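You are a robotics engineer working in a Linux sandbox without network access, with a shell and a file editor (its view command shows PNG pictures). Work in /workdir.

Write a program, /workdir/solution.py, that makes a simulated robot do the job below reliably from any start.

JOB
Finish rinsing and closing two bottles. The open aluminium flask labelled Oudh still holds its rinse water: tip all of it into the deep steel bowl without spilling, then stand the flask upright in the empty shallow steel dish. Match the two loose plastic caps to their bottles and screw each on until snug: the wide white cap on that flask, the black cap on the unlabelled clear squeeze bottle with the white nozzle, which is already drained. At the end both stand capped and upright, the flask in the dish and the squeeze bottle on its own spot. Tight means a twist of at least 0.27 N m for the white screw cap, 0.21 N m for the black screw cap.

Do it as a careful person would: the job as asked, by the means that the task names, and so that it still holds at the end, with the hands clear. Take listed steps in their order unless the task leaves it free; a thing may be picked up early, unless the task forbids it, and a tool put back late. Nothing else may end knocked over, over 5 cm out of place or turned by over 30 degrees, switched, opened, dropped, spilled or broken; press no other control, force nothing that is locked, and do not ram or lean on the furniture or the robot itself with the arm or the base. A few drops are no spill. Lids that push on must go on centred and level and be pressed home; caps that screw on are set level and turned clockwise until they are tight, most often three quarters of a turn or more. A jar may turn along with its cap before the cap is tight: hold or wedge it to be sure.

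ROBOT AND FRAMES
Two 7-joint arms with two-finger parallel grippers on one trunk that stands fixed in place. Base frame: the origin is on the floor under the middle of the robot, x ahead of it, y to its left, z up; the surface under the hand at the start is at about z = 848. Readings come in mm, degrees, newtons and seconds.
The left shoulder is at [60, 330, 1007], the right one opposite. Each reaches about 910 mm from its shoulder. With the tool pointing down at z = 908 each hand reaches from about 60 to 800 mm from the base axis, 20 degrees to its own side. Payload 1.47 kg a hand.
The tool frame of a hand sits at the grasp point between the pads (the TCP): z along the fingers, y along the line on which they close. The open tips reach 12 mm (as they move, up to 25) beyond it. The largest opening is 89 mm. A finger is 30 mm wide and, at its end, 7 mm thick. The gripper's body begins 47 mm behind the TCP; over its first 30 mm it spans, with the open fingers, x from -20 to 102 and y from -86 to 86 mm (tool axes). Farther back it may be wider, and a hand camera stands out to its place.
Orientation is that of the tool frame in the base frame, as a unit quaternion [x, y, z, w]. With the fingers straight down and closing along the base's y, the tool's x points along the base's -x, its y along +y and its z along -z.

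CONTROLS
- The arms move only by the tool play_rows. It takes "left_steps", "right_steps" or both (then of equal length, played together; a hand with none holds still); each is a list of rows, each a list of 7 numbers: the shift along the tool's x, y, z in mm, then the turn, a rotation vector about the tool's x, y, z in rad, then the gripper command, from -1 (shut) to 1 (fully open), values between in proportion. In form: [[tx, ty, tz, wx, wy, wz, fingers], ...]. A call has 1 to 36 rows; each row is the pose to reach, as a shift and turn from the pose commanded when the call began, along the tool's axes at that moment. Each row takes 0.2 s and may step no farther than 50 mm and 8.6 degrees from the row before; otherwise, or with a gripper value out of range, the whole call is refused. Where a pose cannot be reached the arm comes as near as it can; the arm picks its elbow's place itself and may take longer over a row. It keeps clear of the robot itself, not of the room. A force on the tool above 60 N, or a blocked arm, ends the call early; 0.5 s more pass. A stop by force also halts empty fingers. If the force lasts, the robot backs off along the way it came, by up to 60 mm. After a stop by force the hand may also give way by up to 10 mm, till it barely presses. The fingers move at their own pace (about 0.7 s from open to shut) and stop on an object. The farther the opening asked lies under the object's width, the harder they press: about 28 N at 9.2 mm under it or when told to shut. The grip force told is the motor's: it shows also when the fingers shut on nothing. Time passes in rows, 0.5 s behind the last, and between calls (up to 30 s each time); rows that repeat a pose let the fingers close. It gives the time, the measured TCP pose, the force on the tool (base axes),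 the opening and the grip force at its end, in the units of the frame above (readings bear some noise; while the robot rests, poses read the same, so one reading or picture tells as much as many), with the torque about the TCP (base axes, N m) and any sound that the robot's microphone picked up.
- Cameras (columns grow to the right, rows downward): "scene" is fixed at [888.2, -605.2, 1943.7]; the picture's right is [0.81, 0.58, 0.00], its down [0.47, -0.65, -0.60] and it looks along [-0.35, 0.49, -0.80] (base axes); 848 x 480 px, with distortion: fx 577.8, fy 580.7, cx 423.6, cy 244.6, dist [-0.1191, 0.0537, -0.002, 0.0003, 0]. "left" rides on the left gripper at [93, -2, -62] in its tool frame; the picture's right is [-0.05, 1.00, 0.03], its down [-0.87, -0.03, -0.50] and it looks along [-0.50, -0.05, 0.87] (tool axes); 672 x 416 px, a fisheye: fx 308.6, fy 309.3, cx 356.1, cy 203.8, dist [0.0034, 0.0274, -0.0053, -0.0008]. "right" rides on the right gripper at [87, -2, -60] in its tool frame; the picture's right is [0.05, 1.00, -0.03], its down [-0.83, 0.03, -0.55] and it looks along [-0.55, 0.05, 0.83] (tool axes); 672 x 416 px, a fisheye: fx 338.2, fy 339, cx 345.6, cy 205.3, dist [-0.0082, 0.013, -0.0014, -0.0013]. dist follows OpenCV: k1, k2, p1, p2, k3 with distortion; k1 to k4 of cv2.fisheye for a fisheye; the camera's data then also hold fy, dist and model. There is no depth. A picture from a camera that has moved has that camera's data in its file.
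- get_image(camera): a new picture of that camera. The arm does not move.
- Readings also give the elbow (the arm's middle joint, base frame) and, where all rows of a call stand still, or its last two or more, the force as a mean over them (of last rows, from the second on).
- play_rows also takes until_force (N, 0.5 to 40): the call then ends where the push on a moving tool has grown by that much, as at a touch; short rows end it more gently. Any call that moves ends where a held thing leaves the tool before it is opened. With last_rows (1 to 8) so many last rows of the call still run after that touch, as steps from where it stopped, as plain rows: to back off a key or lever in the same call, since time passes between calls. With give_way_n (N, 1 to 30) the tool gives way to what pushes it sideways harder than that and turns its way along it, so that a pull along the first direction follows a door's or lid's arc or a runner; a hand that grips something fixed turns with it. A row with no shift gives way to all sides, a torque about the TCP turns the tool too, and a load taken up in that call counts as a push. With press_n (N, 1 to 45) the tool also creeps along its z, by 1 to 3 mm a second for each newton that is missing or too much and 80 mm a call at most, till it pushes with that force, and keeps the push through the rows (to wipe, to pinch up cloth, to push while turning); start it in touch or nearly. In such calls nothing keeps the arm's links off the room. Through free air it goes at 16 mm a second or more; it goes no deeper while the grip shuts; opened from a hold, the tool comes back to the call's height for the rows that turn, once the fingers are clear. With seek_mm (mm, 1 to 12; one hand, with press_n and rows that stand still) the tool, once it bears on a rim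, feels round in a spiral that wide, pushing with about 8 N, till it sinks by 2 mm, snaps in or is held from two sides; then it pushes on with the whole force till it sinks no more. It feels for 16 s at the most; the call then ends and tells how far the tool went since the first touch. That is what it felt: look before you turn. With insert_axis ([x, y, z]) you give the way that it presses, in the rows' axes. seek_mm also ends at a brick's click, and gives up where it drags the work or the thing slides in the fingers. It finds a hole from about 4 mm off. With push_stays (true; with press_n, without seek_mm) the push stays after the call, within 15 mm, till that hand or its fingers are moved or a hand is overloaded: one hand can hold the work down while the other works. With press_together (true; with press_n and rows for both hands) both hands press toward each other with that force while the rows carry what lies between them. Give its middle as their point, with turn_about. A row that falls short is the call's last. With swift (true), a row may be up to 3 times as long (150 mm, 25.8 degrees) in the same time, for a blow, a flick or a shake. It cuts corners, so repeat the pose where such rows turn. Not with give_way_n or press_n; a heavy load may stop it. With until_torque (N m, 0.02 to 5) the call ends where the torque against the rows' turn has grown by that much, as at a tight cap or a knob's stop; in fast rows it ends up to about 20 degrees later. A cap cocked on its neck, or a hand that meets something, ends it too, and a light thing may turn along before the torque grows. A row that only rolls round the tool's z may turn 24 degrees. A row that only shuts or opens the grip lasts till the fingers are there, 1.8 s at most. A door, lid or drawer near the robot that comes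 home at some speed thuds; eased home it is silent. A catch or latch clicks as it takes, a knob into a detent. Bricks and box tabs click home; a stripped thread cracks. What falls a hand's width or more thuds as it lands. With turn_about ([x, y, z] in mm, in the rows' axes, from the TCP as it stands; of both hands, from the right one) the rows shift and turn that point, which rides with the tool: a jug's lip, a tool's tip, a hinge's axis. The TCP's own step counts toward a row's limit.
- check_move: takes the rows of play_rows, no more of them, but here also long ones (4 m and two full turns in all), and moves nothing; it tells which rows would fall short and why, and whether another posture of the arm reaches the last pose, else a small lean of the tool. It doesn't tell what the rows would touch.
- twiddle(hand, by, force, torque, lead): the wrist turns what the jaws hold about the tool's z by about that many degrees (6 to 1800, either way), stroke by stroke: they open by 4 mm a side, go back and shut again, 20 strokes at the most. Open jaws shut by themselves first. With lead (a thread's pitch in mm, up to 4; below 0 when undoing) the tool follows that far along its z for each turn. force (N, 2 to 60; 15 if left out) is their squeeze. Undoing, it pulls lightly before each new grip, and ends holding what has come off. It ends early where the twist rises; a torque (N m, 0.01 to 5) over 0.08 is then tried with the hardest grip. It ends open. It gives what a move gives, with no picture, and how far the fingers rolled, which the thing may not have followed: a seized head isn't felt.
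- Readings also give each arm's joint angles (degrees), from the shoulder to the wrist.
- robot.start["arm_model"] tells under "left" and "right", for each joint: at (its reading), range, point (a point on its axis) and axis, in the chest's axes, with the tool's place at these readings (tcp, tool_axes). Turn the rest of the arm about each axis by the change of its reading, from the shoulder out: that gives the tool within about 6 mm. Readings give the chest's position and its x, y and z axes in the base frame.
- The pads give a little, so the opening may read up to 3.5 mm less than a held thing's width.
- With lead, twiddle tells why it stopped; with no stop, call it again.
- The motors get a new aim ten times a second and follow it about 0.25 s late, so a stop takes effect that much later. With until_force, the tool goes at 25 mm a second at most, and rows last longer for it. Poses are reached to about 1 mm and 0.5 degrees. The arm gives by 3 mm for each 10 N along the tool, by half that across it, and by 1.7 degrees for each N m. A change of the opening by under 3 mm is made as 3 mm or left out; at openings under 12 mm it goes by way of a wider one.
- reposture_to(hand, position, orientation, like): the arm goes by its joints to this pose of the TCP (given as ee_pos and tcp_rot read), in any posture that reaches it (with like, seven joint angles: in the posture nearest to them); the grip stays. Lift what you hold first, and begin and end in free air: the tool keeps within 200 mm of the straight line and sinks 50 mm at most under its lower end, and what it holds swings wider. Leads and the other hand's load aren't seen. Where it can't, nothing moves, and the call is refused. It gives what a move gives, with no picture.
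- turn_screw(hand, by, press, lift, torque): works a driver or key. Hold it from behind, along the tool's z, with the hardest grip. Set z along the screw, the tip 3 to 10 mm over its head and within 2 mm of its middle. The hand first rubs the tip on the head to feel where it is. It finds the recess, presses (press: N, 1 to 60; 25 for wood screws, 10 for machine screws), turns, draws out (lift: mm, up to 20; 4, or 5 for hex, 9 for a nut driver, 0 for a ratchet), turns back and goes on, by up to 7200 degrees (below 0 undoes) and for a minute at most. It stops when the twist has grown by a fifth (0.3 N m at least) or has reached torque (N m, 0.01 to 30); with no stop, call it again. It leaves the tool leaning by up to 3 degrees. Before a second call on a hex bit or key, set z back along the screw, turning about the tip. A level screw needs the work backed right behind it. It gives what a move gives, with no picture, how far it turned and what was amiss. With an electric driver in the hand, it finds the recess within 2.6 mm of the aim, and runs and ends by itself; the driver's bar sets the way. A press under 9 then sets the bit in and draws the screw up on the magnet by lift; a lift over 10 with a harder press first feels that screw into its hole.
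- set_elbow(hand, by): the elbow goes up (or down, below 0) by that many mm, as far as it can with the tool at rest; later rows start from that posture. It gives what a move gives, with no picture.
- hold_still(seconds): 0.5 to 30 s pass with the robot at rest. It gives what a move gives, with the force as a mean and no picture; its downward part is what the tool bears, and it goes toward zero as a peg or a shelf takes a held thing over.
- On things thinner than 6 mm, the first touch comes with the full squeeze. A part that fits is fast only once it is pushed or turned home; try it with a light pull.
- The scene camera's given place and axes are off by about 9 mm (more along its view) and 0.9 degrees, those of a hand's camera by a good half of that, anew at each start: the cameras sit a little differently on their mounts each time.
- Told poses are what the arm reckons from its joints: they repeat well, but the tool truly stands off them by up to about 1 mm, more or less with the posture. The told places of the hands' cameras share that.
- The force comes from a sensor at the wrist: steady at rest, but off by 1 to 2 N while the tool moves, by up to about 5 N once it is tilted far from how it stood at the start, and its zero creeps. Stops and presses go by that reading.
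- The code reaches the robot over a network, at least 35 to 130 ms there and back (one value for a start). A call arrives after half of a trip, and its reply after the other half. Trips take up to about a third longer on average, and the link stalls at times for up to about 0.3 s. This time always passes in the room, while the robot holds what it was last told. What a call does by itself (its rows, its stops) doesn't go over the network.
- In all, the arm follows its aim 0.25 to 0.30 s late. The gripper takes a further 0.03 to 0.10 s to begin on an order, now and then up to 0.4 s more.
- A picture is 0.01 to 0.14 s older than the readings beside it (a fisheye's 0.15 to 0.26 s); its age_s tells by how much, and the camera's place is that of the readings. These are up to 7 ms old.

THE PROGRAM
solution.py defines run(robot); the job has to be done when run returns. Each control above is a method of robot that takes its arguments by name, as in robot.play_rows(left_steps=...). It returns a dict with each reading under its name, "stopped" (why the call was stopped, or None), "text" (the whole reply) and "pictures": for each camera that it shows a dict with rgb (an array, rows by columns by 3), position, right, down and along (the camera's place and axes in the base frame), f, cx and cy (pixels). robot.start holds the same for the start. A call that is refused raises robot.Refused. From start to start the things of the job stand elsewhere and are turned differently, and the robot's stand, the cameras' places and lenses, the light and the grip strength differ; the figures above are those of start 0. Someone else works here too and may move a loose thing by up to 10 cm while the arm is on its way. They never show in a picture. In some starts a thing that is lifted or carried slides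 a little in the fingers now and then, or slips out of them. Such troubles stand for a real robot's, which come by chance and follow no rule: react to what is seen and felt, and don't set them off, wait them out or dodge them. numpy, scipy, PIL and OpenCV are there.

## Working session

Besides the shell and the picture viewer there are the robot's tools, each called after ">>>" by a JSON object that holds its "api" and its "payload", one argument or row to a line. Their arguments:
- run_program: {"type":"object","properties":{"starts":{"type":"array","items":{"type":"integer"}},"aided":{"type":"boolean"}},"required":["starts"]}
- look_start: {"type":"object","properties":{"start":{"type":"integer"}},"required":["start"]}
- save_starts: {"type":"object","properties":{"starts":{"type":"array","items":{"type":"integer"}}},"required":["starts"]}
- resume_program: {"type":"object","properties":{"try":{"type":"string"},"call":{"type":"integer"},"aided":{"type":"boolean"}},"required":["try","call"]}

Start 0 reads:
time: 0.0
left_ee_pos: [358.8, 157.8, 1156.1]
left_tcp_rot: [-0.002, 1.0, 0.001, -0.001]
left_wrist_force: [0.0, 0.0, 0.0]
left_ft_torque: [0.0, 0.0, 0.0]
left_finger_gap: 88.8
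left_gripper_force: 0.1
left_joint angles: [69.0, -26.9, -27.3, 107.7, -12.0, 96.5, -136.8]
left_elbow: [50.1, 424.0, 1289.0]
right_ee_pos: [372.4, -120.7, 1118.3]
right_tcp_rot: [0.0, 1.0, 0.0, 0.0]
right_wrist_force: [0.0, 0.0, 0.0]
right_ft_torque: [0.0, 0.0, 0.0]
right_finger_gap: 88.8
right_gripper_force: 0.0
right_joint angles: [61.6, -20.7, -21.9, 111.1, -7.6, 88.3, -138.8]
right_elbow: [50.1, -389.9, 1298.1]
chest position: [-0.1, -0.0, 1007.1]
chest axes: [[1.0, 0.0002, 0.0], [-0.0002, 1.0, 0.0], [0.0, 0.0, 1.0]]
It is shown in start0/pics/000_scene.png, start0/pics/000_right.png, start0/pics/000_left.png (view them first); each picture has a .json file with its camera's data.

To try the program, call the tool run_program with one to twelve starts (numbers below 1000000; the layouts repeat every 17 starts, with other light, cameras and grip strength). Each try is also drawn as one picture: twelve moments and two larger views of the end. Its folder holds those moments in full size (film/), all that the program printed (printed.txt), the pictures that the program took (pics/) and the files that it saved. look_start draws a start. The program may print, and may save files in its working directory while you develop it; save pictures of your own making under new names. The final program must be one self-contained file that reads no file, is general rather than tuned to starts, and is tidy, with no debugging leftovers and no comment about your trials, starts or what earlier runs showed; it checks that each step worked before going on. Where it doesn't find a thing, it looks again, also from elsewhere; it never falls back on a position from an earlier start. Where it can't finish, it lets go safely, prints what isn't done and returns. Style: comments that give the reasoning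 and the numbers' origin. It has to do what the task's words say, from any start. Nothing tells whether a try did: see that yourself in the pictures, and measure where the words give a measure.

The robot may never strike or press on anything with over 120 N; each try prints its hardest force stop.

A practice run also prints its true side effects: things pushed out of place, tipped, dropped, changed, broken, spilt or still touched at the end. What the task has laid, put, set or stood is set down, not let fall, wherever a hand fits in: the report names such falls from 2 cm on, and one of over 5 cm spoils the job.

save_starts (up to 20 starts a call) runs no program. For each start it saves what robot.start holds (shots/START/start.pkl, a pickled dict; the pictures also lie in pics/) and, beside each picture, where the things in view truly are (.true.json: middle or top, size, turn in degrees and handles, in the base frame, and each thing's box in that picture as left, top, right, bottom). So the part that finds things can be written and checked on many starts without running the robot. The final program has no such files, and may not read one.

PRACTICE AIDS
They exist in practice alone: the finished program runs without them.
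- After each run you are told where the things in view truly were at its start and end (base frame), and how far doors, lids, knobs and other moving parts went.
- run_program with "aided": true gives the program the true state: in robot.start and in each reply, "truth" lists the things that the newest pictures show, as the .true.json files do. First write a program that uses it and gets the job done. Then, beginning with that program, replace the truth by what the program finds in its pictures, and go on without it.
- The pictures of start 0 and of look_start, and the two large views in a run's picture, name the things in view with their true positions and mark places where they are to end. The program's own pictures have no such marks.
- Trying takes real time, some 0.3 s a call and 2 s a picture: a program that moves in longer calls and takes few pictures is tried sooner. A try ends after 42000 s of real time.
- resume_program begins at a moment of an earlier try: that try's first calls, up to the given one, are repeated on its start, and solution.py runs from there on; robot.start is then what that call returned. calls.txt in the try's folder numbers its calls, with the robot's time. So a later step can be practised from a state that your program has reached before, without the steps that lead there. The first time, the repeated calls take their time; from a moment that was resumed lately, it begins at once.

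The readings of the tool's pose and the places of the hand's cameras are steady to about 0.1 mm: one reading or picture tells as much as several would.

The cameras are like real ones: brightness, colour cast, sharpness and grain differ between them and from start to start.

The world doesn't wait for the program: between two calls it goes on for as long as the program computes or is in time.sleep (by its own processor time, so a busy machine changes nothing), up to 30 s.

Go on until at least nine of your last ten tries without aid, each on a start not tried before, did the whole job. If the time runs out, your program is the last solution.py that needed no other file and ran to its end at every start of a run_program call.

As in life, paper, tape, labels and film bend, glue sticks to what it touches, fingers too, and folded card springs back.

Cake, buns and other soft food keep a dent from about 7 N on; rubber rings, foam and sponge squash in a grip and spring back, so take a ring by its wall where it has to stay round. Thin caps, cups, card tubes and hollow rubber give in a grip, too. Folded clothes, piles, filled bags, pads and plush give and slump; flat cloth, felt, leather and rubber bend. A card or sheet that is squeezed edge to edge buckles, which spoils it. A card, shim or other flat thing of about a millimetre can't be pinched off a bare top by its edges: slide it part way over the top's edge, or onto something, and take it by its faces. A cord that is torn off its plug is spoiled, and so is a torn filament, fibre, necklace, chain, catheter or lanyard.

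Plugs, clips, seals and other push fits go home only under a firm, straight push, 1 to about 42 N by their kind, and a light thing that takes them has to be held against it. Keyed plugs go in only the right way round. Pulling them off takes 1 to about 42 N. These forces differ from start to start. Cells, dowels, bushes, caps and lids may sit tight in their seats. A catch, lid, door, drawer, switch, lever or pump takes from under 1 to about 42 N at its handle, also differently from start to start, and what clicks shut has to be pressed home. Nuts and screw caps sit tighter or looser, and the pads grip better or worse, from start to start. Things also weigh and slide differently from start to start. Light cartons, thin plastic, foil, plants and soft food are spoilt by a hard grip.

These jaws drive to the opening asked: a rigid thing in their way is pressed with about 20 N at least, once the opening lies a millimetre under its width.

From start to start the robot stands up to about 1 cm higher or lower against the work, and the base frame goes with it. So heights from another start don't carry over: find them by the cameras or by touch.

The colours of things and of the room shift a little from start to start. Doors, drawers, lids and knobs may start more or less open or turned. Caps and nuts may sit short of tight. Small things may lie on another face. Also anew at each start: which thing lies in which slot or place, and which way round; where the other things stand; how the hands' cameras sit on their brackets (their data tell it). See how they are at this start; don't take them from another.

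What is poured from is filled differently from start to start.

```bash
cd /workdir; ls -laR . | head -50; cat start0/pics/*.json; nproc; free -g; python3 -c "import sys,cv2,scipy,numpy;print(sys.version,cv2.__version__,scipy.__version__,numpy.__version__)"; pip list 2>/dev/null
```

```text
.:
total 16
drwxr-xr-x  4 agent agent 4096 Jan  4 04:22 .
drwxr-xr-x 22 root  root  4096 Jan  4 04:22 ..
drwxr-xr-x  2 agent agent 4096 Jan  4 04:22 pics
drwxr-xr-x  3 agent agent 4096 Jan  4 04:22 start0

./pics:
total 8
drwxr-xr-x 2 agent agent 4096 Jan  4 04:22 .
drwxr-xr-x 4 agent agent 4096 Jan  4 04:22 ..

./start0:
total 12
drwxr-xr-x 3 agent agent 4096 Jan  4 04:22 .
drwxr-xr-x 4 agent agent 4096 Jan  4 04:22 ..
drwxr-xr-x 2 agent agent 4096 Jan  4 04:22 pics

./start0/pics:
total 1548
drwxr-xr-x 2 agent agent   4096 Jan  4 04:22 .
drwxr-xr-x 3 agent agent   4096 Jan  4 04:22 ..
-rw-r--r-- 1 agent agent    275 Jan  1  1970 000_left.json
-rw-r--r-- 1 agent agent 465176 Jan  1  1970 000_left.png
-rw-r--r-- 1 agent agent    272 Jan  1  1970 000_right.json
-rw-r--r-- 1 agent agent 463001 Jan  1  1970 000_right.png
-rw-r--r-- 1 agent agent    273 Jan  1  1970 000_scene.json
-rw-r--r-- 1 agent agent 630197 Jan  1  1970 000_scene.png
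{"position": [266.6, 155.9, 1217.1], "right": [0.0515, 0.9984, -0.0252], "down": [0.8675, -0.0322, 0.4965], "along": [0.4948, -0.0475, -0.8677], "f": 308.6, "cx": 356.1, "cy": 203.8, "fy": 309.3, "dist": [0.0034, 0.0274, -0.0053, -0.0008], "model": "fisheye", "age_s": 0.157}{"position": [286.8, -121.5, 1177.4], "right": [-0.0519, 0.9983, 0.0261], "down": [0.8349, 0.029, 0.5496], "along": [0.5479, 0.0504, -0.835], "f": 338.2, "cx": 345.6, "cy": 205.3, "fy": 339.0, "dist": [-0.0082, 0.013, -0.0014, -0.0013], "model": "fisheye", "age_s": 0.205}{"position": [888.2, -605.2, 1943.7], "right": [0.8124, 0.5831, 0.0], "down": [0.4658, -0.649, -0.6015], "along": [-0.3507, 0.4887, -0.7989], "f": 577.8, "cx": 423.6, "cy": 244.6, "fy": 580.7, "dist": [-0.1191, 0.0537, -0.002, 0.0003, 0], "model": "radial", "age_s": 0.114}2
               total        used        free      shared  buff/cache   available
Mem:               3           0           3           0           0           3
Swap:              0           0           0
3.13.15 (main, Aug  5 2026, 12:25:43) [GCC 15.3.0] 4.12.0 1.16.1 2.3.5
```

View /workdir/start0/pics/000_scene.png

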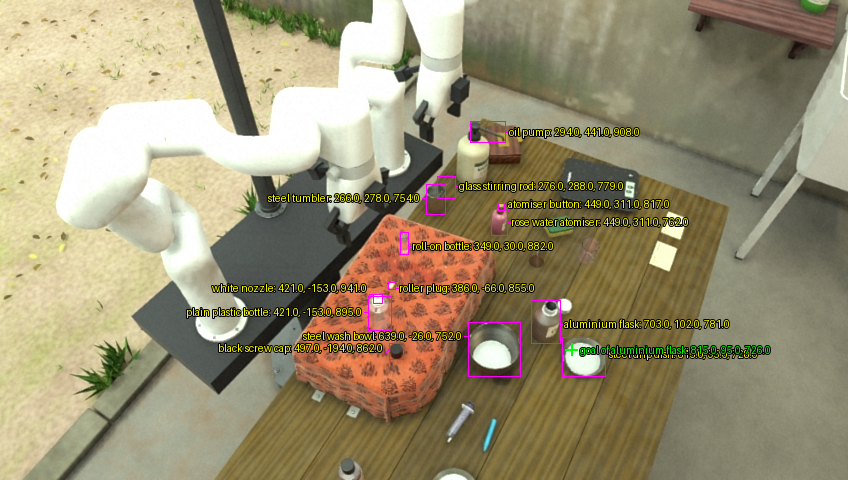

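View /workdir/start0/pics/000_right.png

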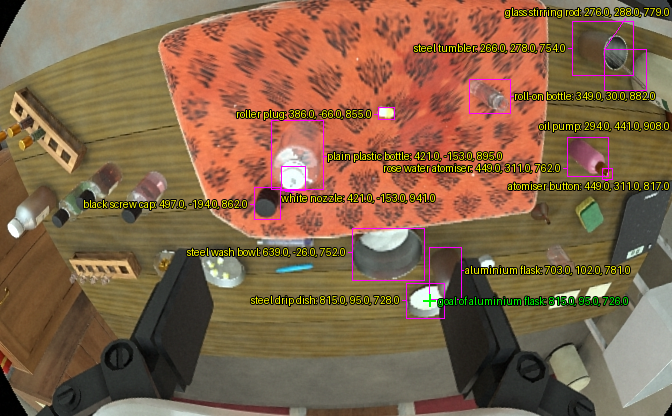

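View /workdir/start0/pics/000_left.png

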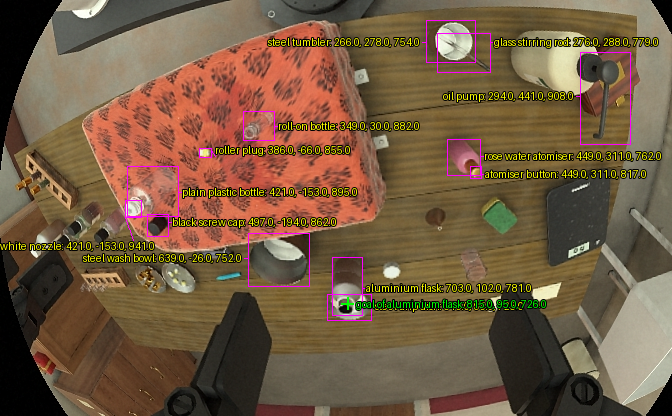

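>>> {"api": "save_starts", "payload": {
  "starts": [0,1,2,3,4,5,6,7,8,9,10,11,12,13,14,15,16]
}}

```text
shots/0: start.pkl, pics/000_scene.true.json, pics/000_right.true.json, pics/000_left.true.json
shots/1: start.pkl, pics/000_scene.true.json, pics/000_right.true.json, pics/000_left.true.json
shots/2: start.pkl, pics/000_scene.true.json, pics/000_right.true.json, pics/000_left.true.json
shots/3: start.pkl, pics/000_scene.true.json, pics/000_right.true.json, pics/000_left.true.json
shots/4: start.pkl, pics/000_scene.true.json, pics/000_right.true.json, pics/000_left.true.json
shots/5: start.pkl, pics/000_scene.true.json, pics/000_right.true.json, pics/000_left.true.json
shots/6: start.pkl, pics/000_scene.true.json, pics/000_right.true.json, pics/000_left.true.json
shots/7: start.pkl, pics/000_scene.true.json, pics/000_right.true.json, pics/000_left.true.json
shots/8: start.pkl, pics/000_scene.true.json, pics/000_right.true.json, pics/000_left.true.json
shots/9: start.pkl, pics/000_scene.true.json, pics/000_right.true.json, pics/000_left.true.json
shots/10: start.pkl, pics/000_scene.true.json, pics/000_right.true.json, pics/000_left.true.json
shots/11: start.pkl, pics/000_scene.true.json, pics/000_right.true.json, pics/000_left.true.json
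shots/12: start.pkl, pics/000_scene.true.json, pics/000_right.true.json, pics/000_left.true.json
shots/13: start.pkl, pics/000_scene.true.json, pics/000_right.true.json, pics/000_left.true.json
shots/14: start.pkl, pics/000_scene.true.json, pics/000_right.true.json, pics/000_left.true.json
shots/15: start.pkl, pics/000_scene.true.json, pics/000_right.true.json, pics/000_left.true.json
shots/16: start.pkl, pics/000_scene.true.json, pics/000_right.true.json, pics/000_left.true.json
```

```bash
cd /workdir; ls -R shots/0; cat shots/0/pics/000_scene.true.json; echo; python3 -c "
import pickle
s=pickle.load(open('shots/0/start.pkl','rb'))
for k,v in s.items():
    if k=='pictures':
        for c,p in v.items(): print(c,{a:(b.shape if a=='rgb' else b) for a,b in p.items()})
    else: print(k,repr(v))
"
```

```text
shots/0:
pics
start.pkl

shots/0/pics:
000_left.json
000_left.png
000_left.true.json
000_right.json
000_right.png
000_right.true.json
000_scene.json
000_scene.png
000_scene.true.json
{"time_s": 0.0, "things": [{"name": "aluminium flask", "centre": [703.0, 102.0, 781.0], "size": [58.0, 58.0, 123.0], "yaw": 97.0, "tilt": 0, "foot_top_z": [719.0, 842.0], "box": [531, 300, 560, 343]}, {"name": "steel wash bowl", "centre": [639.0, -26.0, 752.0], "size": [116.0, 113.0, 65.0], "yaw": 17.0, "tilt": 0, "foot_top_z": [719.0, 784.0], "box": [468, 322, 520, 376]}, {"name": "steel drip dish", "centre": [815.0, 95.0, 728.0], "size": [100.0, 100.0, 17.0], "yaw": 97.0, "tilt": 0, "foot_top_z": [719.0, 737.0], "box": [562, 337, 605, 376]}, {"name": "plain plastic bottle", "centre": [421.0, -153.0, 895.0], "size": [46.0, 46.0, 92.0], "yaw": 97.0, "tilt": 0, "foot_top_z": [849.0, 941.0], "box": [368, 296, 391, 330]}, {"name": "white nozzle", "centre": [421.0, -153.0, 941.0], "size":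 [20.0, 20.0, 22.0], "yaw": 97.0, "tilt": 0, "foot_top_z": [930.0, 952.0], "box": [373, 294, 382, 303]}, {"name": "roller plug", "centre": [386.0, -66.0, 855.0], "size": [12.0, 12.0, 16.0], "yaw": -37.0, "tilt": 80, "foot_top_z": [846.0, 864.0], "box": [388, 282, 395, 289]}, {"name": "roll-on bottle", "centre": [349.0, 30.0, 882.0], "size": [18.0, 18.0, 66.0], "yaw": 97.0, "tilt": 0, "foot_top_z": [849.0, 915.0], "box": [400, 232, 408, 254]}, {"name": "black screw cap", "centre": [497.0, -194.0, 862.0], "size": [26.0, 26.0, 26.0], "yaw": 97.0, "tilt": 0, "foot_top_z": [849.0, 875.0], "box": [389, 343, 403, 359]}, {"name": "oil pump", "centre": [294.0, 441.0, 908.0], "handles": [[280.0, 439.0, 918.0]], "moves": "slides", "axis": [0.0, 0.0, -1.0], "now": -0.0, "shut_open": [0.0, 13.0], "box": [470, 121, 505, 142]}, {"name": "atomiser button", "centre": [449.0, 311.0, 817.0], "handles": [[449.0, 311.0, 823.0]], "moves": "slides", "axis": [0.0, 0.0, -1.0], "now": -0.0, "shut_open": [0.0, 6.0], "box": [498, 203, 504, 210]}, {"name": "glass stirring rod", "centre": [276.0, 288.0, 779.0], "size": [6.0, 6.0, 130.0], "yaw": 46.0, "tilt": 31, "foot_top_z": [722.0, 836.0], "box": [437, 176, 455, 198]}, {"name": "steel tumbler", "centre": [266.0, 278.0, 754.0], "size": [53.0, 53.0, 70.0], "yaw": 46.0, "tilt": 0, "foot_top_z": [719.0, 789.0], "box": [426, 184, 445, 214]}, {"name": "rose water atomiser", "centre": [449.0, 311.0, 762.0], "size": [38.0, 38.0, 86.0], "yaw": 127.0, "tilt": 0, "foot_top_z": [719.0, 805.0], "box": [491, 207, 507, 235]}]}
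stopped None
text 'time: 0.0\nleft_ee_pos: [358.8, 157.8, 1156.1]\nleft_tcp_rot: [-0.002, 1.0, 0.001, -0.001]\nleft_wrist_force: [0.0, 0.0, 0.0]\nleft_ft_torque: [0.0, 0.0, 0.0]\nleft_finger_gap: 88.8\nleft_gripper_force: 0.1\nleft_joint angles: [69.0, -26.9, -27.3, 107.7, -12.0, 96.5, -136.8]\nleft_elbow: [50.1, 424.0, 1289.0]\nright_ee_pos: [372.4, -120.7, 1118.3]\nright_tcp_rot: [0.0, 1.0, 0.0, 0.0]\nright_wrist_force: [0.0, 0.0, 0.0]\nright_ft_torque: [0.0, 0.0, 0.0]\nright_finger_gap: 88.8\nright_gripper_force: 0.0\nright_joint angles: [61.6, -20.7, -21.9, 111.1, -7.6, 88.3, -138.8]\nright_elbow: [50.1, -389.9, 1298.1]\nchest position: [-0.1, -0.0, 1007.1]\nchest axes: [[1.0, 0.0002, 0.0], [-0.0002, 1.0, 0.0], [0.0, 0.0, 1.0]]'
time 0.0
left_ee_pos [358.8, 157.8, 1156.1]
left_tcp_rot [-0.002, 1.0, 0.001, -0.001]
left_wrist_force [0.0, 0.0, 0.0]
left_ft_torque [0.0, 0.0, 0.0]
left_finger_gap 88.8
left_gripper_force 0.1
left_joint angles [69.0, -26.9, -27.3, 107.7, -12.0, 96.5, -136.8]
left_elbow [50.1, 424.0, 1289.0]
right_ee_pos [372.4, -120.7, 1118.3]
right_tcp_rot [0.0, 1.0, 0.0, 0.0]
right_wrist_force [0.0, 0.0, 0.0]
right_ft_torque [0.0, 0.0, 0.0]
right_finger_gap 88.8
right_gripper_force 0.0
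right_joint angles [61.6, -20.7, -21.9, 111.1, -7.6, 88.3, -138.8]
right_elbow [50.1, -389.9, 1298.1]
chest position [-0.1, -0.0, 1007.1]
chest axes [[1.0, 0.0002, 0.0], [-0.0002, 1.0, 0.0], [0.0, 0.0, 1.0]]
scene {'position': array([ 888.2, -605.2, 1943.7]), 'right': array([0.8124, 0.5831, 0.    ]), 'down': array([ 0.4658, -0.649 , -0.6015]), 'along': array([-0.3507,  0.4887, -0.7989]), 'f': 577.8, 'cx': 423.6, 'cy': 244.6, 'fy': 580.7, 'dist': array([-0.1191,  0.0537, -0.002 ,  0.0003,  0.    ]), 'model': 'radial', 'age_s': 0.114, 'rgb': (480, 848, 3)}
right {'position': array([ 286.8, -121.5, 1177.4]), 'right': array([-0.0519,  0.9983,  0.0261]), 'down': array([0.8349, 0.029 , 0.5496]), 'along': array([ 0.5479,  0.0504, -0.835 ]), 'f': 338.2, 'cx': 345.6, 'cy': 205.3, 'fy': 339.0, 'dist': array([-0.0082,  0.013 , -0.0014, -0.0013]), 'model': 'fisheye', 'age_s': 0.205, 'rgb': (416, 672, 3)}
left {'position': array([ 266.6,  155.9, 1217.1]), 'right': array([ 0.0515,  0.9984, -0.0252]), 'down': array([ 0.8675, -0.0322,  0.4965]), 'along': array([ 0.4948, -0.0475, -0.8677]), 'f': 308.6, 'cx': 356.1, 'cy': 203.8, 'fy': 309.3, 'dist': array([ 0.0034,  0.0274, -0.0053, -0.0008]), 'model': 'fisheye', 'age_s': 0.157, 'rgb': (416, 672, 3)}
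arm_model {'left': {'at': [69.03, -26.94, -27.27, 107.74, -12.04, 96.54, -136.83], 'range': [[-175.0, 175.0], [-116.0, 118.0], [-175.0, 175.0], [-3.0, 181.0], [-175.0, 175.0], [-95.0, 178.0], [-175.0, 175.0]], 'point': [[60.0, 330.0, 0.0], [60.0, 330.0, 0.0], [12.5, 453.9, 261.2], [49.8, 423.7, 282.3], [303.7, 209.3, 396.0], [303.7, 209.3, 396.0], [359.1, 157.6, 298.8]], 'axis': [[0.0, 0.0, -1.0], [0.9338, 0.3579, 0.0], [0.1621, -0.423, -0.8915], [0.6838, 0.6996, -0.2076], [-0.727, 0.6774, -0.1119], [0.6817, 0.7316, -0.0002], [0.0016, -0.0012, 1.0]], 'slides': [False, False, False, False, False, False, False], 'tcp': [358.9, 157.8, 149.1], 'tool_axes': [[-1.0, -0.0034, 0.0016], [-0.0034, 1.0, 0.0012], [-0.0016, 0.0012, -1.0]]}, 'right': {'at': [61.6, -20.74, -21.85, 111.06, -7.57, 88.32, -138.77], 'range': [[-175.0, 175.0], [-116.0, 118.0], [-175.0, 175.0], [-3.0, 181.0], [-175.0, 175.0], [-95.0, 178.0], [-175.0, 175.0]], 'point': [[60.0, -330.0, 0.0], [60.0, -330.0, 0.0], [10.7, -421.3, 274.0], [49.5, -390.5, 291.3], [315.3, -170.9, 358.0], [315.3, -170.9, 358.0], [372.4, -120.7, 261.0]], 'axis': [[0.0, 0.0, 1.0], [-0.8797, 0.4756, 0.0], [-0.1684, -0.3114, 0.9352], [-0.6509, 0.7477, 0.1318], [0.7514, 0.6592, -0.0293], [-0.6595, 0.7517, 0.0001], [-0.0001, 0.0001, -1.0]], 'slides': [False, False, False, False, False, False, False], 'tcp': [372.4, -120.7, 111.2], 'tool_axes': [[-1.0, -0.0006, 0.0001], [-0.0006, 1.0, 0.0001], [-0.0001, 0.0001, -1.0]]}}
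```

```bash
cd /workdir; cat > tab.py <<'E'
import json,pickle,numpy as np,sys
for s in range(17):
    T={}
    for c in ['scene','left','right']:
        for t in json.load(open(f'shots/{s}/pics/000_{c}.true.json'))['things']:
            T[t['name']]=t
    st=pickle.load(open(f'shots/{s}/start.pkl','rb'))
    print('==',s,st['left_ee_pos'],st['right_ee_pos'],st['pictures']['scene']['position'],st['left_tcp_rot'],st['right_tcp_rot'])
    for k,t in T.items():
        print('   ',k,t['centre'],t.get('size'),t.get('yaw'),t.get('tilt'),t.get('foot_top_z'))
E
python3 tab.py
python3 -c "
import cv2,numpy as np
for g in range(3):
    ims=[cv2.imread(f'shots/{s}/pics/000_scene.png') for s in range(g*6,min(17,g*6+6))]
    while len(ims)<6: ims.append(ims[0]*0)
    cv2.imwrite(f'm{g}.png',np.vstack([np.hstack(ims[i:i+2]) for i in (0,2,4)]))
"
```

```text
== 0 [358.8, 157.8, 1156.1] [372.4, -120.7, 1118.3] [ 888.2 -605.2 1943.7] [-0.002, 1.0, 0.001, -0.001] [0.0, 1.0, 0.0, 0.0]
    aluminium flask [703.0, 102.0, 781.0] [58.0, 58.0, 123.0] 97.0 0 [719.0, 842.0]
    steel wash bowl [639.0, -26.0, 752.0] [116.0, 113.0, 65.0] 17.0 0 [719.0, 784.0]
    steel drip dish [815.0, 95.0, 728.0] [100.0, 100.0, 17.0] 97.0 0 [719.0, 737.0]
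    plain plastic bottle [421.0, -153.0, 895.0] [46.0, 46.0, 92.0] 97.0 0 [849.0, 941.0]
    white nozzle [421.0, -153.0, 941.0] [20.0, 20.0, 22.0] 97.0 0 [930.0, 952.0]
    roller plug [386.0, -66.0, 855.0] [12.0, 12.0, 16.0] -37.0 80 [846.0, 864.0]
    roll-on bottle [349.0, 30.0, 882.0] [18.0, 18.0, 66.0] 97.0 0 [849.0, 915.0]
    black screw cap [497.0, -194.0, 862.0] [26.0, 26.0, 26.0] 97.0 0 [849.0, 875.0]
    oil pump [294.0, 441.0, 908.0] None None None None
    atomiser button [449.0, 311.0, 817.0] None None None None
    glass stirring rod [276.0, 288.0, 779.0] [6.0, 6.0, 130.0] 46.0 31 [722.0, 836.0]
    steel tumbler [266.0, 278.0, 754.0] [53.0, 53.0, 70.0] 46.0 0 [719.0, 789.0]
    rose water atomiser [449.0, 311.0, 762.0] [38.0, 38.0, 86.0] 127.0 0 [719.0, 805.0]
== 1 [371.9, 123.3, 1157.7] [335.6, -201.8, 1148.1] [1099.5 -264.8 1572.5] [0.0, 1.0, 0.0, 0.001] [0.0, 1.0, 0.0, 0.0]
    aluminium flask [740.0, 70.0, 769.0] [58.0, 58.0, 123.0] 97.0 0 [708.0, 831.0]
    steel wash bowl [705.0, -69.0, 741.0] [116.0, 113.0, 65.0] -71.0 0 [708.0, 773.0]
    steel drip dish [852.0, 63.0, 717.0] [100.0, 100.0, 17.0] 97.0 0 [708.0, 725.0]
    plain plastic bottle [459.0, -185.0, 884.0] [46.0, 46.0, 92.0] 97.0 0 [838.0, 929.0]
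    white nozzle [459.0, -185.0, 930.0] [20.0, 20.0, 22.0] 97.0 0 [919.0, 940.0]
    roll-on bottle [386.0, -3.0, 871.0] [18.0, 18.0, 66.0] 97.0 0 [838.0, 904.0]
    roller plug [423.0, -99.0, 844.0] [12.0, 12.0, 16.0] -37.0 80 [835.0, 852.0]
    black screw cap [534.0, -227.0, 851.0] [26.0, 26.0, 26.0] 97.0 0 [838.0, 864.0]
    oil pump [331.0, 408.0, 897.0] None None None None
    glass stirring rod [382.0, 271.0, 767.0] [6.0, 6.0, 130.0] 131.0 31 [710.0, 825.0]
    atomiser button [523.0, 314.0, 806.0] None None None None
    steel tumbler [392.0, 260.0, 743.0] [53.0, 53.0, 70.0] 131.0 0 [708.0, 778.0]
== 2 [361.6, 149.7, 1133.9] [340.6, -193.0, 1219.0] [ 715.2  582.3 1493.6] [0.001, 1.0, 0.001, 0.0] [0.001, 1.0, 0.001, 0.0]
    aluminium flask [557.0, -153.0, 775.0] [58.0, 58.0, 123.0] -89.0 0 [714.0, 837.0]
    steel wash bowl [581.0, -10.0, 747.0] [116.0, 113.0, 65.0] 106.0 0 [714.0, 779.0]
    steel drip dish [447.0, -136.0, 723.0] [100.0, 100.0, 17.0] -89.0 0 [714.0, 731.0]
    plain plastic bottle [862.0, 74.0, 890.0] [46.0, 46.0, 92.0] -89.0 0 [844.0, 936.0]
== 3 [378.7, 103.4, 1193.0] [335.1, -202.0, 1212.0] [ 765.  -584.2 1583.6] [-0.001, 1.0, 0.001, 0.0] [0.0, 1.0, -0.001, -0.001]
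    aluminium flask [534.0, -194.0, 784.0] [58.0, 58.0, 123.0] -94.0 0 [723.0, 846.0]
    steel wash bowl [618.0, -90.0, 756.0] [116.0, 113.0, 65.0] -107.0 0 [723.0, 788.0]
    steel drip dish [425.0, -167.0, 732.0] [100.0, 100.0, 17.0] -94.0 0 [723.0, 740.0]
    plain plastic bottle [858.0, 4.0, 899.0] [46.0, 46.0, 92.0] -94.0 0 [853.0, 945.0]
== 4 [363.9, 144.4, 1179.7] [421.0, -288.4, 1124.7] [1013.  -443.1 1558.8] [-0.001, 1.0, -0.001, 0.0] [0.0, 1.0, 0.0, 0.001]
    aluminium flask [727.0, 16.0, 772.0] [58.0, 58.0, 123.0] 84.0 0 [711.0, 834.0]
    steel wash bowl [649.0, -117.0, 743.0] [116.0, 113.0, 65.0] 65.0 0 [711.0, 776.0]
    steel drip dish [834.0, -15.0, 719.0] [100.0, 100.0, 17.0] 84.0 0 [711.0, 728.0]
    plain plastic bottle [396.0, -169.0, 886.0] [46.0, 46.0, 92.0] 84.0 0 [841.0, 932.0]
    white nozzle [396.0, -169.0, 932.0] [20.0, 20.0, 22.0] 84.0 0 [922.0, 943.0]
    black screw cap [425.0, -555.0, 804.0] [26.0, 26.0, 26.0] 85.0 0 [791.0, 817.0]
    roll-on bottle [366.0, 25.0, 874.0] [18.0, 18.0, 66.0] 84.0 0 [841.0, 907.0]
    roller plug [380.0, -77.0, 847.0] [12.0, 12.0, 16.0] -50.0 80 [838.0, 855.0]
    oil pump [404.0, 438.0, 899.0] None None None None
    attar stock bottle [464.0, -468.0, 756.0] [46.0, 46.0, 92.0] 87.0 0 [711.0, 802.0]
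    atomiser button [549.0, 242.0, 808.0] None None None None
== 5 [355.8, 162.8, 1190.0] [361.8, -150.7, 1219.5] [ 273.7 -719.4 1404.6] [0.0, 1.0, 0.0, 0.0] [0.0, 1.0, -0.001, 0.0]
    aluminium flask [704.0, 102.0, 786.0] [58.0, 58.0, 123.0] 95.0 0 [724.0, 847.0]
    steel wash bowl [682.0, -67.0, 757.0] [116.0, 113.0, 65.0] -164.0 0 [724.0, 790.0]
    steel drip dish [815.0, 91.0, 733.0] [100.0, 100.0, 17.0] 95.0 0 [724.0, 742.0]
    plain plastic bottle [414.0, -143.0, 900.0] [46.0, 46.0, 92.0] 95.0 0 [855.0, 946.0]
    white nozzle [414.0, -143.0, 946.0] [20.0, 20.0, 22.0] 95.0 0 [936.0, 957.0]
    roll-on bottle [348.0, 41.0, 888.0] [18.0, 18.0, 66.0] 95.0 0 [855.0, 921.0]
    roller plug [381.0, -56.0, 860.0] [12.0, 12.0, 16.0] -39.0 80 [852.0, 869.0]
    black screw cap [488.0, -188.0, 867.0] [26.0, 26.0, 26.0] 95.0 0 [854.0, 880.0]
    oil pump [307.0, 454.0, 913.0] None None None None
    atomiser button [465.0, 302.0, 822.0] None None None None
    glass stirring rod [274.0, 319.0, 784.0] [6.0, 6.0, 130.0] 38.0 31 [727.0, 841.0]
== 6 [374.5, 116.8, 1170.1] [344.4, -186.4, 1187.4] [ 769.8  386.1 1654.9] [0.002, 1.0, 0.002, 0.002] [0.001, 1.0, -0.001, -0.001]
    aluminium flask [706.0, 28.0, 779.0] [58.0, 58.0, 123.0] 83.0 0 [718.0, 841.0]
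    steel wash bowl [616.0, -144.0, 751.0] [116.0, 113.0, 65.0] -87.0 0 [718.0, 783.0]
    steel drip dish [813.0, -5.0, 727.0] [100.0, 100.0, 17.0] 83.0 0 [718.0, 735.0]
    plain plastic bottle [373.0, -154.0, 894.0] [46.0, 46.0, 92.0] 83.0 0 [848.0, 940.0]
    white nozzle [373.0, -154.0, 940.0] [20.0, 20.0, 22.0] 83.0 0 [929.0, 951.0]
    roll-on bottle [345.0, 40.0, 881.0] [18.0, 18.0, 66.0] 83.0 0 [848.0, 914.0]
    black screw cap [436.0, -212.0, 861.0] [26.0, 26.0, 26.0] 83.0 0 [848.0, 874.0]
    roller plug [358.0, -62.0, 854.0] [12.0, 12.0, 16.0] -51.0 80 [845.0, 863.0]
    atomiser button [447.0, 329.0, 816.0] None None None None
    oil pump [388.0, 453.0, 907.0] None None None None
== 7 [367.7, 133.4, 1121.9] [359.4, -155.8, 1193.4] [ 913.2  555.7 1369.8] [0.003, 1.0, -0.001, 0.001] [0.001, 1.0, 0.0, 0.0]
    aluminium flask [523.0, -148.0, 780.0] [58.0, 58.0, 123.0] -92.0 0 [718.0, 841.0]
    steel wash bowl [557.0, 22.0, 751.0] [116.0, 113.0, 65.0] -60.0 0 [718.0, 783.0]
    steel drip dish [414.0, -124.0, 727.0] [100.0, 100.0, 17.0] -92.0 0 [718.0, 735.0]
    plain plastic bottle [840.0, 61.0, 894.0] [46.0, 46.0, 92.0] -92.0 0 [848.0, 940.0]
    felt pen [537.0, 143.0, 722.0] [9.0, 8.0, 78.0] 6.0 90 [717.0, 728.0]
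== 8 [371.7, 123.2, 1182.7] [331.6, -208.1, 1128.6] [ 904.9  532.6 1391.7] [0.0, 1.0, 0.0, 0.0] [0.0, 1.0, 0.0, 0.0]
    aluminium flask [546.0, -170.0, 767.0] [58.0, 58.0, 123.0] -91.0 0 [706.0, 829.0]
    steel wash bowl [599.0, -38.0, 739.0] [116.0, 113.0, 65.0] -8.0 0 [706.0, 771.0]
    steel drip dish [436.0, -147.0, 715.0] [100.0, 100.0, 17.0] -91.0 0 [706.0, 723.0]
    plain plastic bottle [861.0, 43.0, 882.0] [46.0, 46.0, 92.0] -91.0 0 [836.0, 928.0]
== 9 [378.2, 102.3, 1125.9] [347.4, -181.3, 1118.6] [ 801.1  454.5 1587.4] [-0.001, 1.0, 0.0, -0.001] [0.001, 1.0, 0.001, 0.001]
    aluminium flask [689.0, 60.0, 773.0] [58.0, 58.0, 123.0] 92.0 0 [711.0, 834.0]
    steel wash bowl [633.0, -102.0, 744.0] [116.0, 113.0, 65.0] -128.0 0 [711.0, 777.0]
    steel drip dish [799.0, 43.0, 720.0] [100.0, 100.0, 17.0] 92.0 0 [711.0, 729.0]
    plain plastic bottle [385.0, -169.0, 887.0] [46.0, 46.0, 92.0] 92.0 0 [841.0, 933.0]
    white nozzle [385.0, -169.0, 933.0] [20.0, 20.0, 22.0] 92.0 0 [922.0, 944.0]
    roll-on bottle [330.0, 19.0, 874.0] [18.0, 18.0, 66.0] 92.0 0 [841.0, 907.0]
    black screw cap [494.0, -456.0, 805.0] [26.0, 26.0, 26.0] 95.0 0 [792.0, 818.0]
    roller plug [357.0, -79.0, 847.0] [12.0, 12.0, 16.0] -42.0 80 [838.0, 856.0]
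    glass stirring rod [364.0, 294.0, 771.0] [6.0, 6.0, 130.0] 53.0 31 [714.0, 828.0]
    oil pump [311.0, 434.0, 900.0] None None None None
    atomiser button [494.0, 359.0, 809.0] None None None None
    steel tumbler [355.0, 282.0, 746.0] [53.0, 53.0, 70.0] 53.0 0 [711.0, 781.0]
== 10 [367.3, 137.2, 1187.3] [356.9, -161.5, 1217.5] [ 719.8 -472.8 1619.9] [-0.001, 1.0, 0.0, 0.0] [-0.002, 1.0, 0.0, 0.0]
    aluminium flask [542.0, -99.0, 782.0] [58.0, 58.0, 123.0] -90.0 0 [721.0, 844.0]
    steel wash bowl [634.0, 57.0, 754.0] [116.0, 113.0, 65.0] 108.0 0 [721.0, 786.0]
    steel drip dish [432.0, -78.0, 730.0] [100.0, 100.0, 17.0] -90.0 0 [721.0, 738.0]
    plain plastic bottle [853.0, 119.0, 897.0] [46.0, 46.0, 92.0] -90.0 0 [851.0, 942.0]
== 11 [344.9, 186.2, 1215.7] [358.5, -157.8, 1189.4] [ 879.2 -557.  1517.7] [0.0, 1.0, 0.0, 0.0] [0.0, 1.0, 0.0, 0.0]
    aluminium flask [580.0, -101.0, 785.0] [58.0, 58.0, 123.0] -83.0 0 [724.0, 847.0]
    steel wash bowl [622.0, 11.0, 756.0] [116.0, 113.0, 65.0] 131.0 0 [724.0, 789.0]
    steel drip dish [468.0, -94.0, 732.0] [100.0, 100.0, 17.0] -83.0 0 [724.0, 741.0]
    plain plastic bottle [861.0, 154.0, 899.0] [46.0, 46.0, 92.0] -83.0 0 [854.0, 945.0]
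== 12 [364.7, 141.0, 1141.4] [344.9, -185.4, 1214.5] [ 946.2  513.4 1508. ] [0.002, 1.0, 0.002, 0.0] [0.0, 1.0, 0.0, 0.0]
    aluminium flask [719.0, 69.0, 776.0] [58.0, 58.0, 123.0] 85.0 0 [714.0, 837.0]
    steel wash bowl [644.0, -56.0, 747.0] [116.0, 113.0, 65.0] -176.0 0 [714.0, 780.0]
    steel drip dish [827.0, 40.0, 723.0] [100.0, 100.0, 17.0] 85.0 0 [714.0, 732.0]
    plain plastic bottle [391.0, -122.0, 890.0] [46.0, 46.0, 92.0] 85.0 0 [844.0, 936.0]
    roll-on bottle [358.0, 71.0, 877.0] [18.0, 18.0, 66.0] 85.0 0 [844.0, 910.0]
    white nozzle [391.0, -122.0, 936.0] [20.0, 20.0, 22.0] 85.0 0 [925.0, 947.0]
    roller plug [374.0, -30.0, 850.0] [12.0, 12.0, 16.0] -49.0 80 [841.0, 859.0]
    black screw cap [456.0, -179.0, 857.0] [26.0, 26.0, 26.0] 85.0 0 [844.0, 870.0]
    oil pump [388.0, 485.0, 903.0] None None None None
    glass stirring rod [398.0, 367.0, 774.0] [6.0, 6.0, 130.0] 97.0 31 [717.0, 831.0]
    atomiser button [569.0, 341.0, 812.0] None None None None
== 13 [376.3, 108.6, 1111.9] [352.9, -169.3, 1120.7] [1015.8  388.5 1503.7] [0.0, 1.0, 0.0, 0.0] [-0.001, 1.0, 0.0, 0.0]
    aluminium flask [692.0, 82.0, 767.0] [58.0, 58.0, 123.0] 87.0 0 [705.0, 828.0]
    steel wash bowl [584.0, -95.0, 738.0] [116.0, 113.0, 65.0] 74.0 0 [705.0, 771.0]
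    steel drip dish [801.0, 56.0, 714.0] [100.0, 100.0, 17.0] 87.0 0 [705.0, 723.0]
    plain plastic bottle [370.0, -120.0, 881.0] [46.0, 46.0, 92.0] 87.0 0 [835.0, 927.0]
    white nozzle [370.0, -120.0, 927.0] [20.0, 20.0, 22.0] 87.0 0 [916.0, 938.0]
    roll-on bottle [331.0, 72.0, 868.0] [18.0, 18.0, 66.0] 87.0 0 [835.0, 901.0]
    black screw cap [454.0, -416.0, 799.0] [26.0, 26.0, 26.0] 90.0 0 [786.0, 812.0]
    roller plug [350.0, -29.0, 841.0] [12.0, 12.0, 16.0] -47.0 80 [832.0, 850.0]
    glass stirring rod [310.0, 342.0, 765.0] [6.0, 6.0, 130.0] 130.0 31 [708.0, 822.0]
    atomiser button [426.0, 402.0, 803.0] None None None None
    oil pump [348.0, 487.0, 894.0] None None None None
    steel tumbler [319.0, 331.0, 740.0] [53.0, 53.0, 70.0] 130.0 0 [705.0, 775.0]
== 14 [368.7, 128.6, 1208.9] [358.8, -156.6, 1137.8] [ 680.2 -729.6 1426. ] [0.002, 1.0, 0.0, 0.0] [0.0, 1.0, 0.0, -0.001]
    aluminium flask [691.0, 58.0, 780.0] [58.0, 58.0, 123.0] 86.0 0 [718.0, 841.0]
    steel wash bowl [603.0, -54.0, 751.0] [116.0, 113.0, 65.0] 15.0 0 [718.0, 784.0]
    steel drip dish [799.0, 30.0, 727.0] [100.0, 100.0, 17.0] 86.0 0 [718.0, 736.0]
    plain plastic bottle [367.0, -140.0, 894.0] [46.0, 46.0, 92.0] 86.0 0 [848.0, 940.0]
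    white nozzle [367.0, -140.0, 940.0] [20.0, 20.0, 22.0] 86.0 0 [929.0, 951.0]
    black screw cap [446.0, -436.0, 812.0] [26.0, 26.0, 26.0] 89.0 0 [799.0, 825.0]
    roller plug [348.0, -48.0, 854.0] [12.0, 12.0, 16.0] -48.0 80 [845.0, 863.0]
    roll-on bottle [330.0, 53.0, 881.0] [18.0, 18.0, 66.0] 86.0 0 [848.0, 914.0]
== 15 [353.4, 168.5, 1137.2] [365.2, -141.6, 1118.9] [ 996.4  262.7 1609.2] [0.0, 1.0, 0.0, 0.0] [0.0, 1.0, 0.0, 0.0]
    aluminium flask [700.0, 75.0, 780.0] [58.0, 58.0, 123.0] 95.0 0 [718.0, 841.0]
    steel wash bowl [663.0, -53.0, 751.0] [116.0, 113.0, 65.0] 0.0 0 [718.0, 784.0]
    steel drip dish [811.0, 65.0, 727.0] [100.0, 100.0, 17.0] 95.0 0 [718.0, 736.0]
    plain plastic bottle [412.0, -173.0, 894.0] [46.0, 46.0, 92.0] 95.0 0 [848.0, 940.0]
    white nozzle [412.0, -173.0, 940.0] [20.0, 20.0, 22.0] 95.0 0 [929.0, 951.0]
    roller plug [378.0, -86.0, 854.0] [12.0, 12.0, 16.0] -38.0 80 [845.0, 863.0]
    roll-on bottle [344.0, 11.0, 881.0] [18.0, 18.0, 66.0] 95.0 0 [848.0, 914.0]
    black screw cap [486.0, -217.0, 861.0] [26.0, 26.0, 26.0] 95.0 0 [848.0, 874.0]
    oil pump [299.0, 423.0, 907.0] None None None None
    atomiser button [442.0, 342.0, 816.0] None None None None
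    glass stirring rod [313.0, 283.0, 778.0] [6.0, 6.0, 130.0] 36.0 31 [721.0, 835.0]
    steel tumbler [301.0, 275.0, 753.0] [53.0, 53.0, 70.0] 36.0 0 [718.0, 788.0]
    rose water atomiser [442.0, 342.0, 761.0] [38.0, 38.0, 86.0] 80.0 0 [718.0, 804.0]
    pump bottle [285.0, 422.0, 800.0] [88.0, 88.0, 164.0] 95.0 0 [718.0, 882.0]
== 16 [362.7, 148.7, 1202.7] [353.6, -169.2, 1144.8] [ 763.2  603.9 1902.3] [0.001, 1.0, 0.001, 0.0] [0.0, 1.0, 0.0, 0.001]
    aluminium flask [528.0, -156.0, 775.0] [58.0, 58.0, 123.0] -90.0 0 [713.0, 836.0]
    steel wash bowl [603.0, -19.0, 746.0] [116.0, 113.0, 65.0] -1.0 0 [713.0, 779.0]
    steel drip dish [418.0, -136.0, 722.0] [100.0, 100.0, 17.0] -90.0 0 [713.0, 731.0]
    plain plastic bottle [837.0, 65.0, 889.0] [46.0, 46.0, 92.0] -90.0 0 [844.0, 935.0]
```

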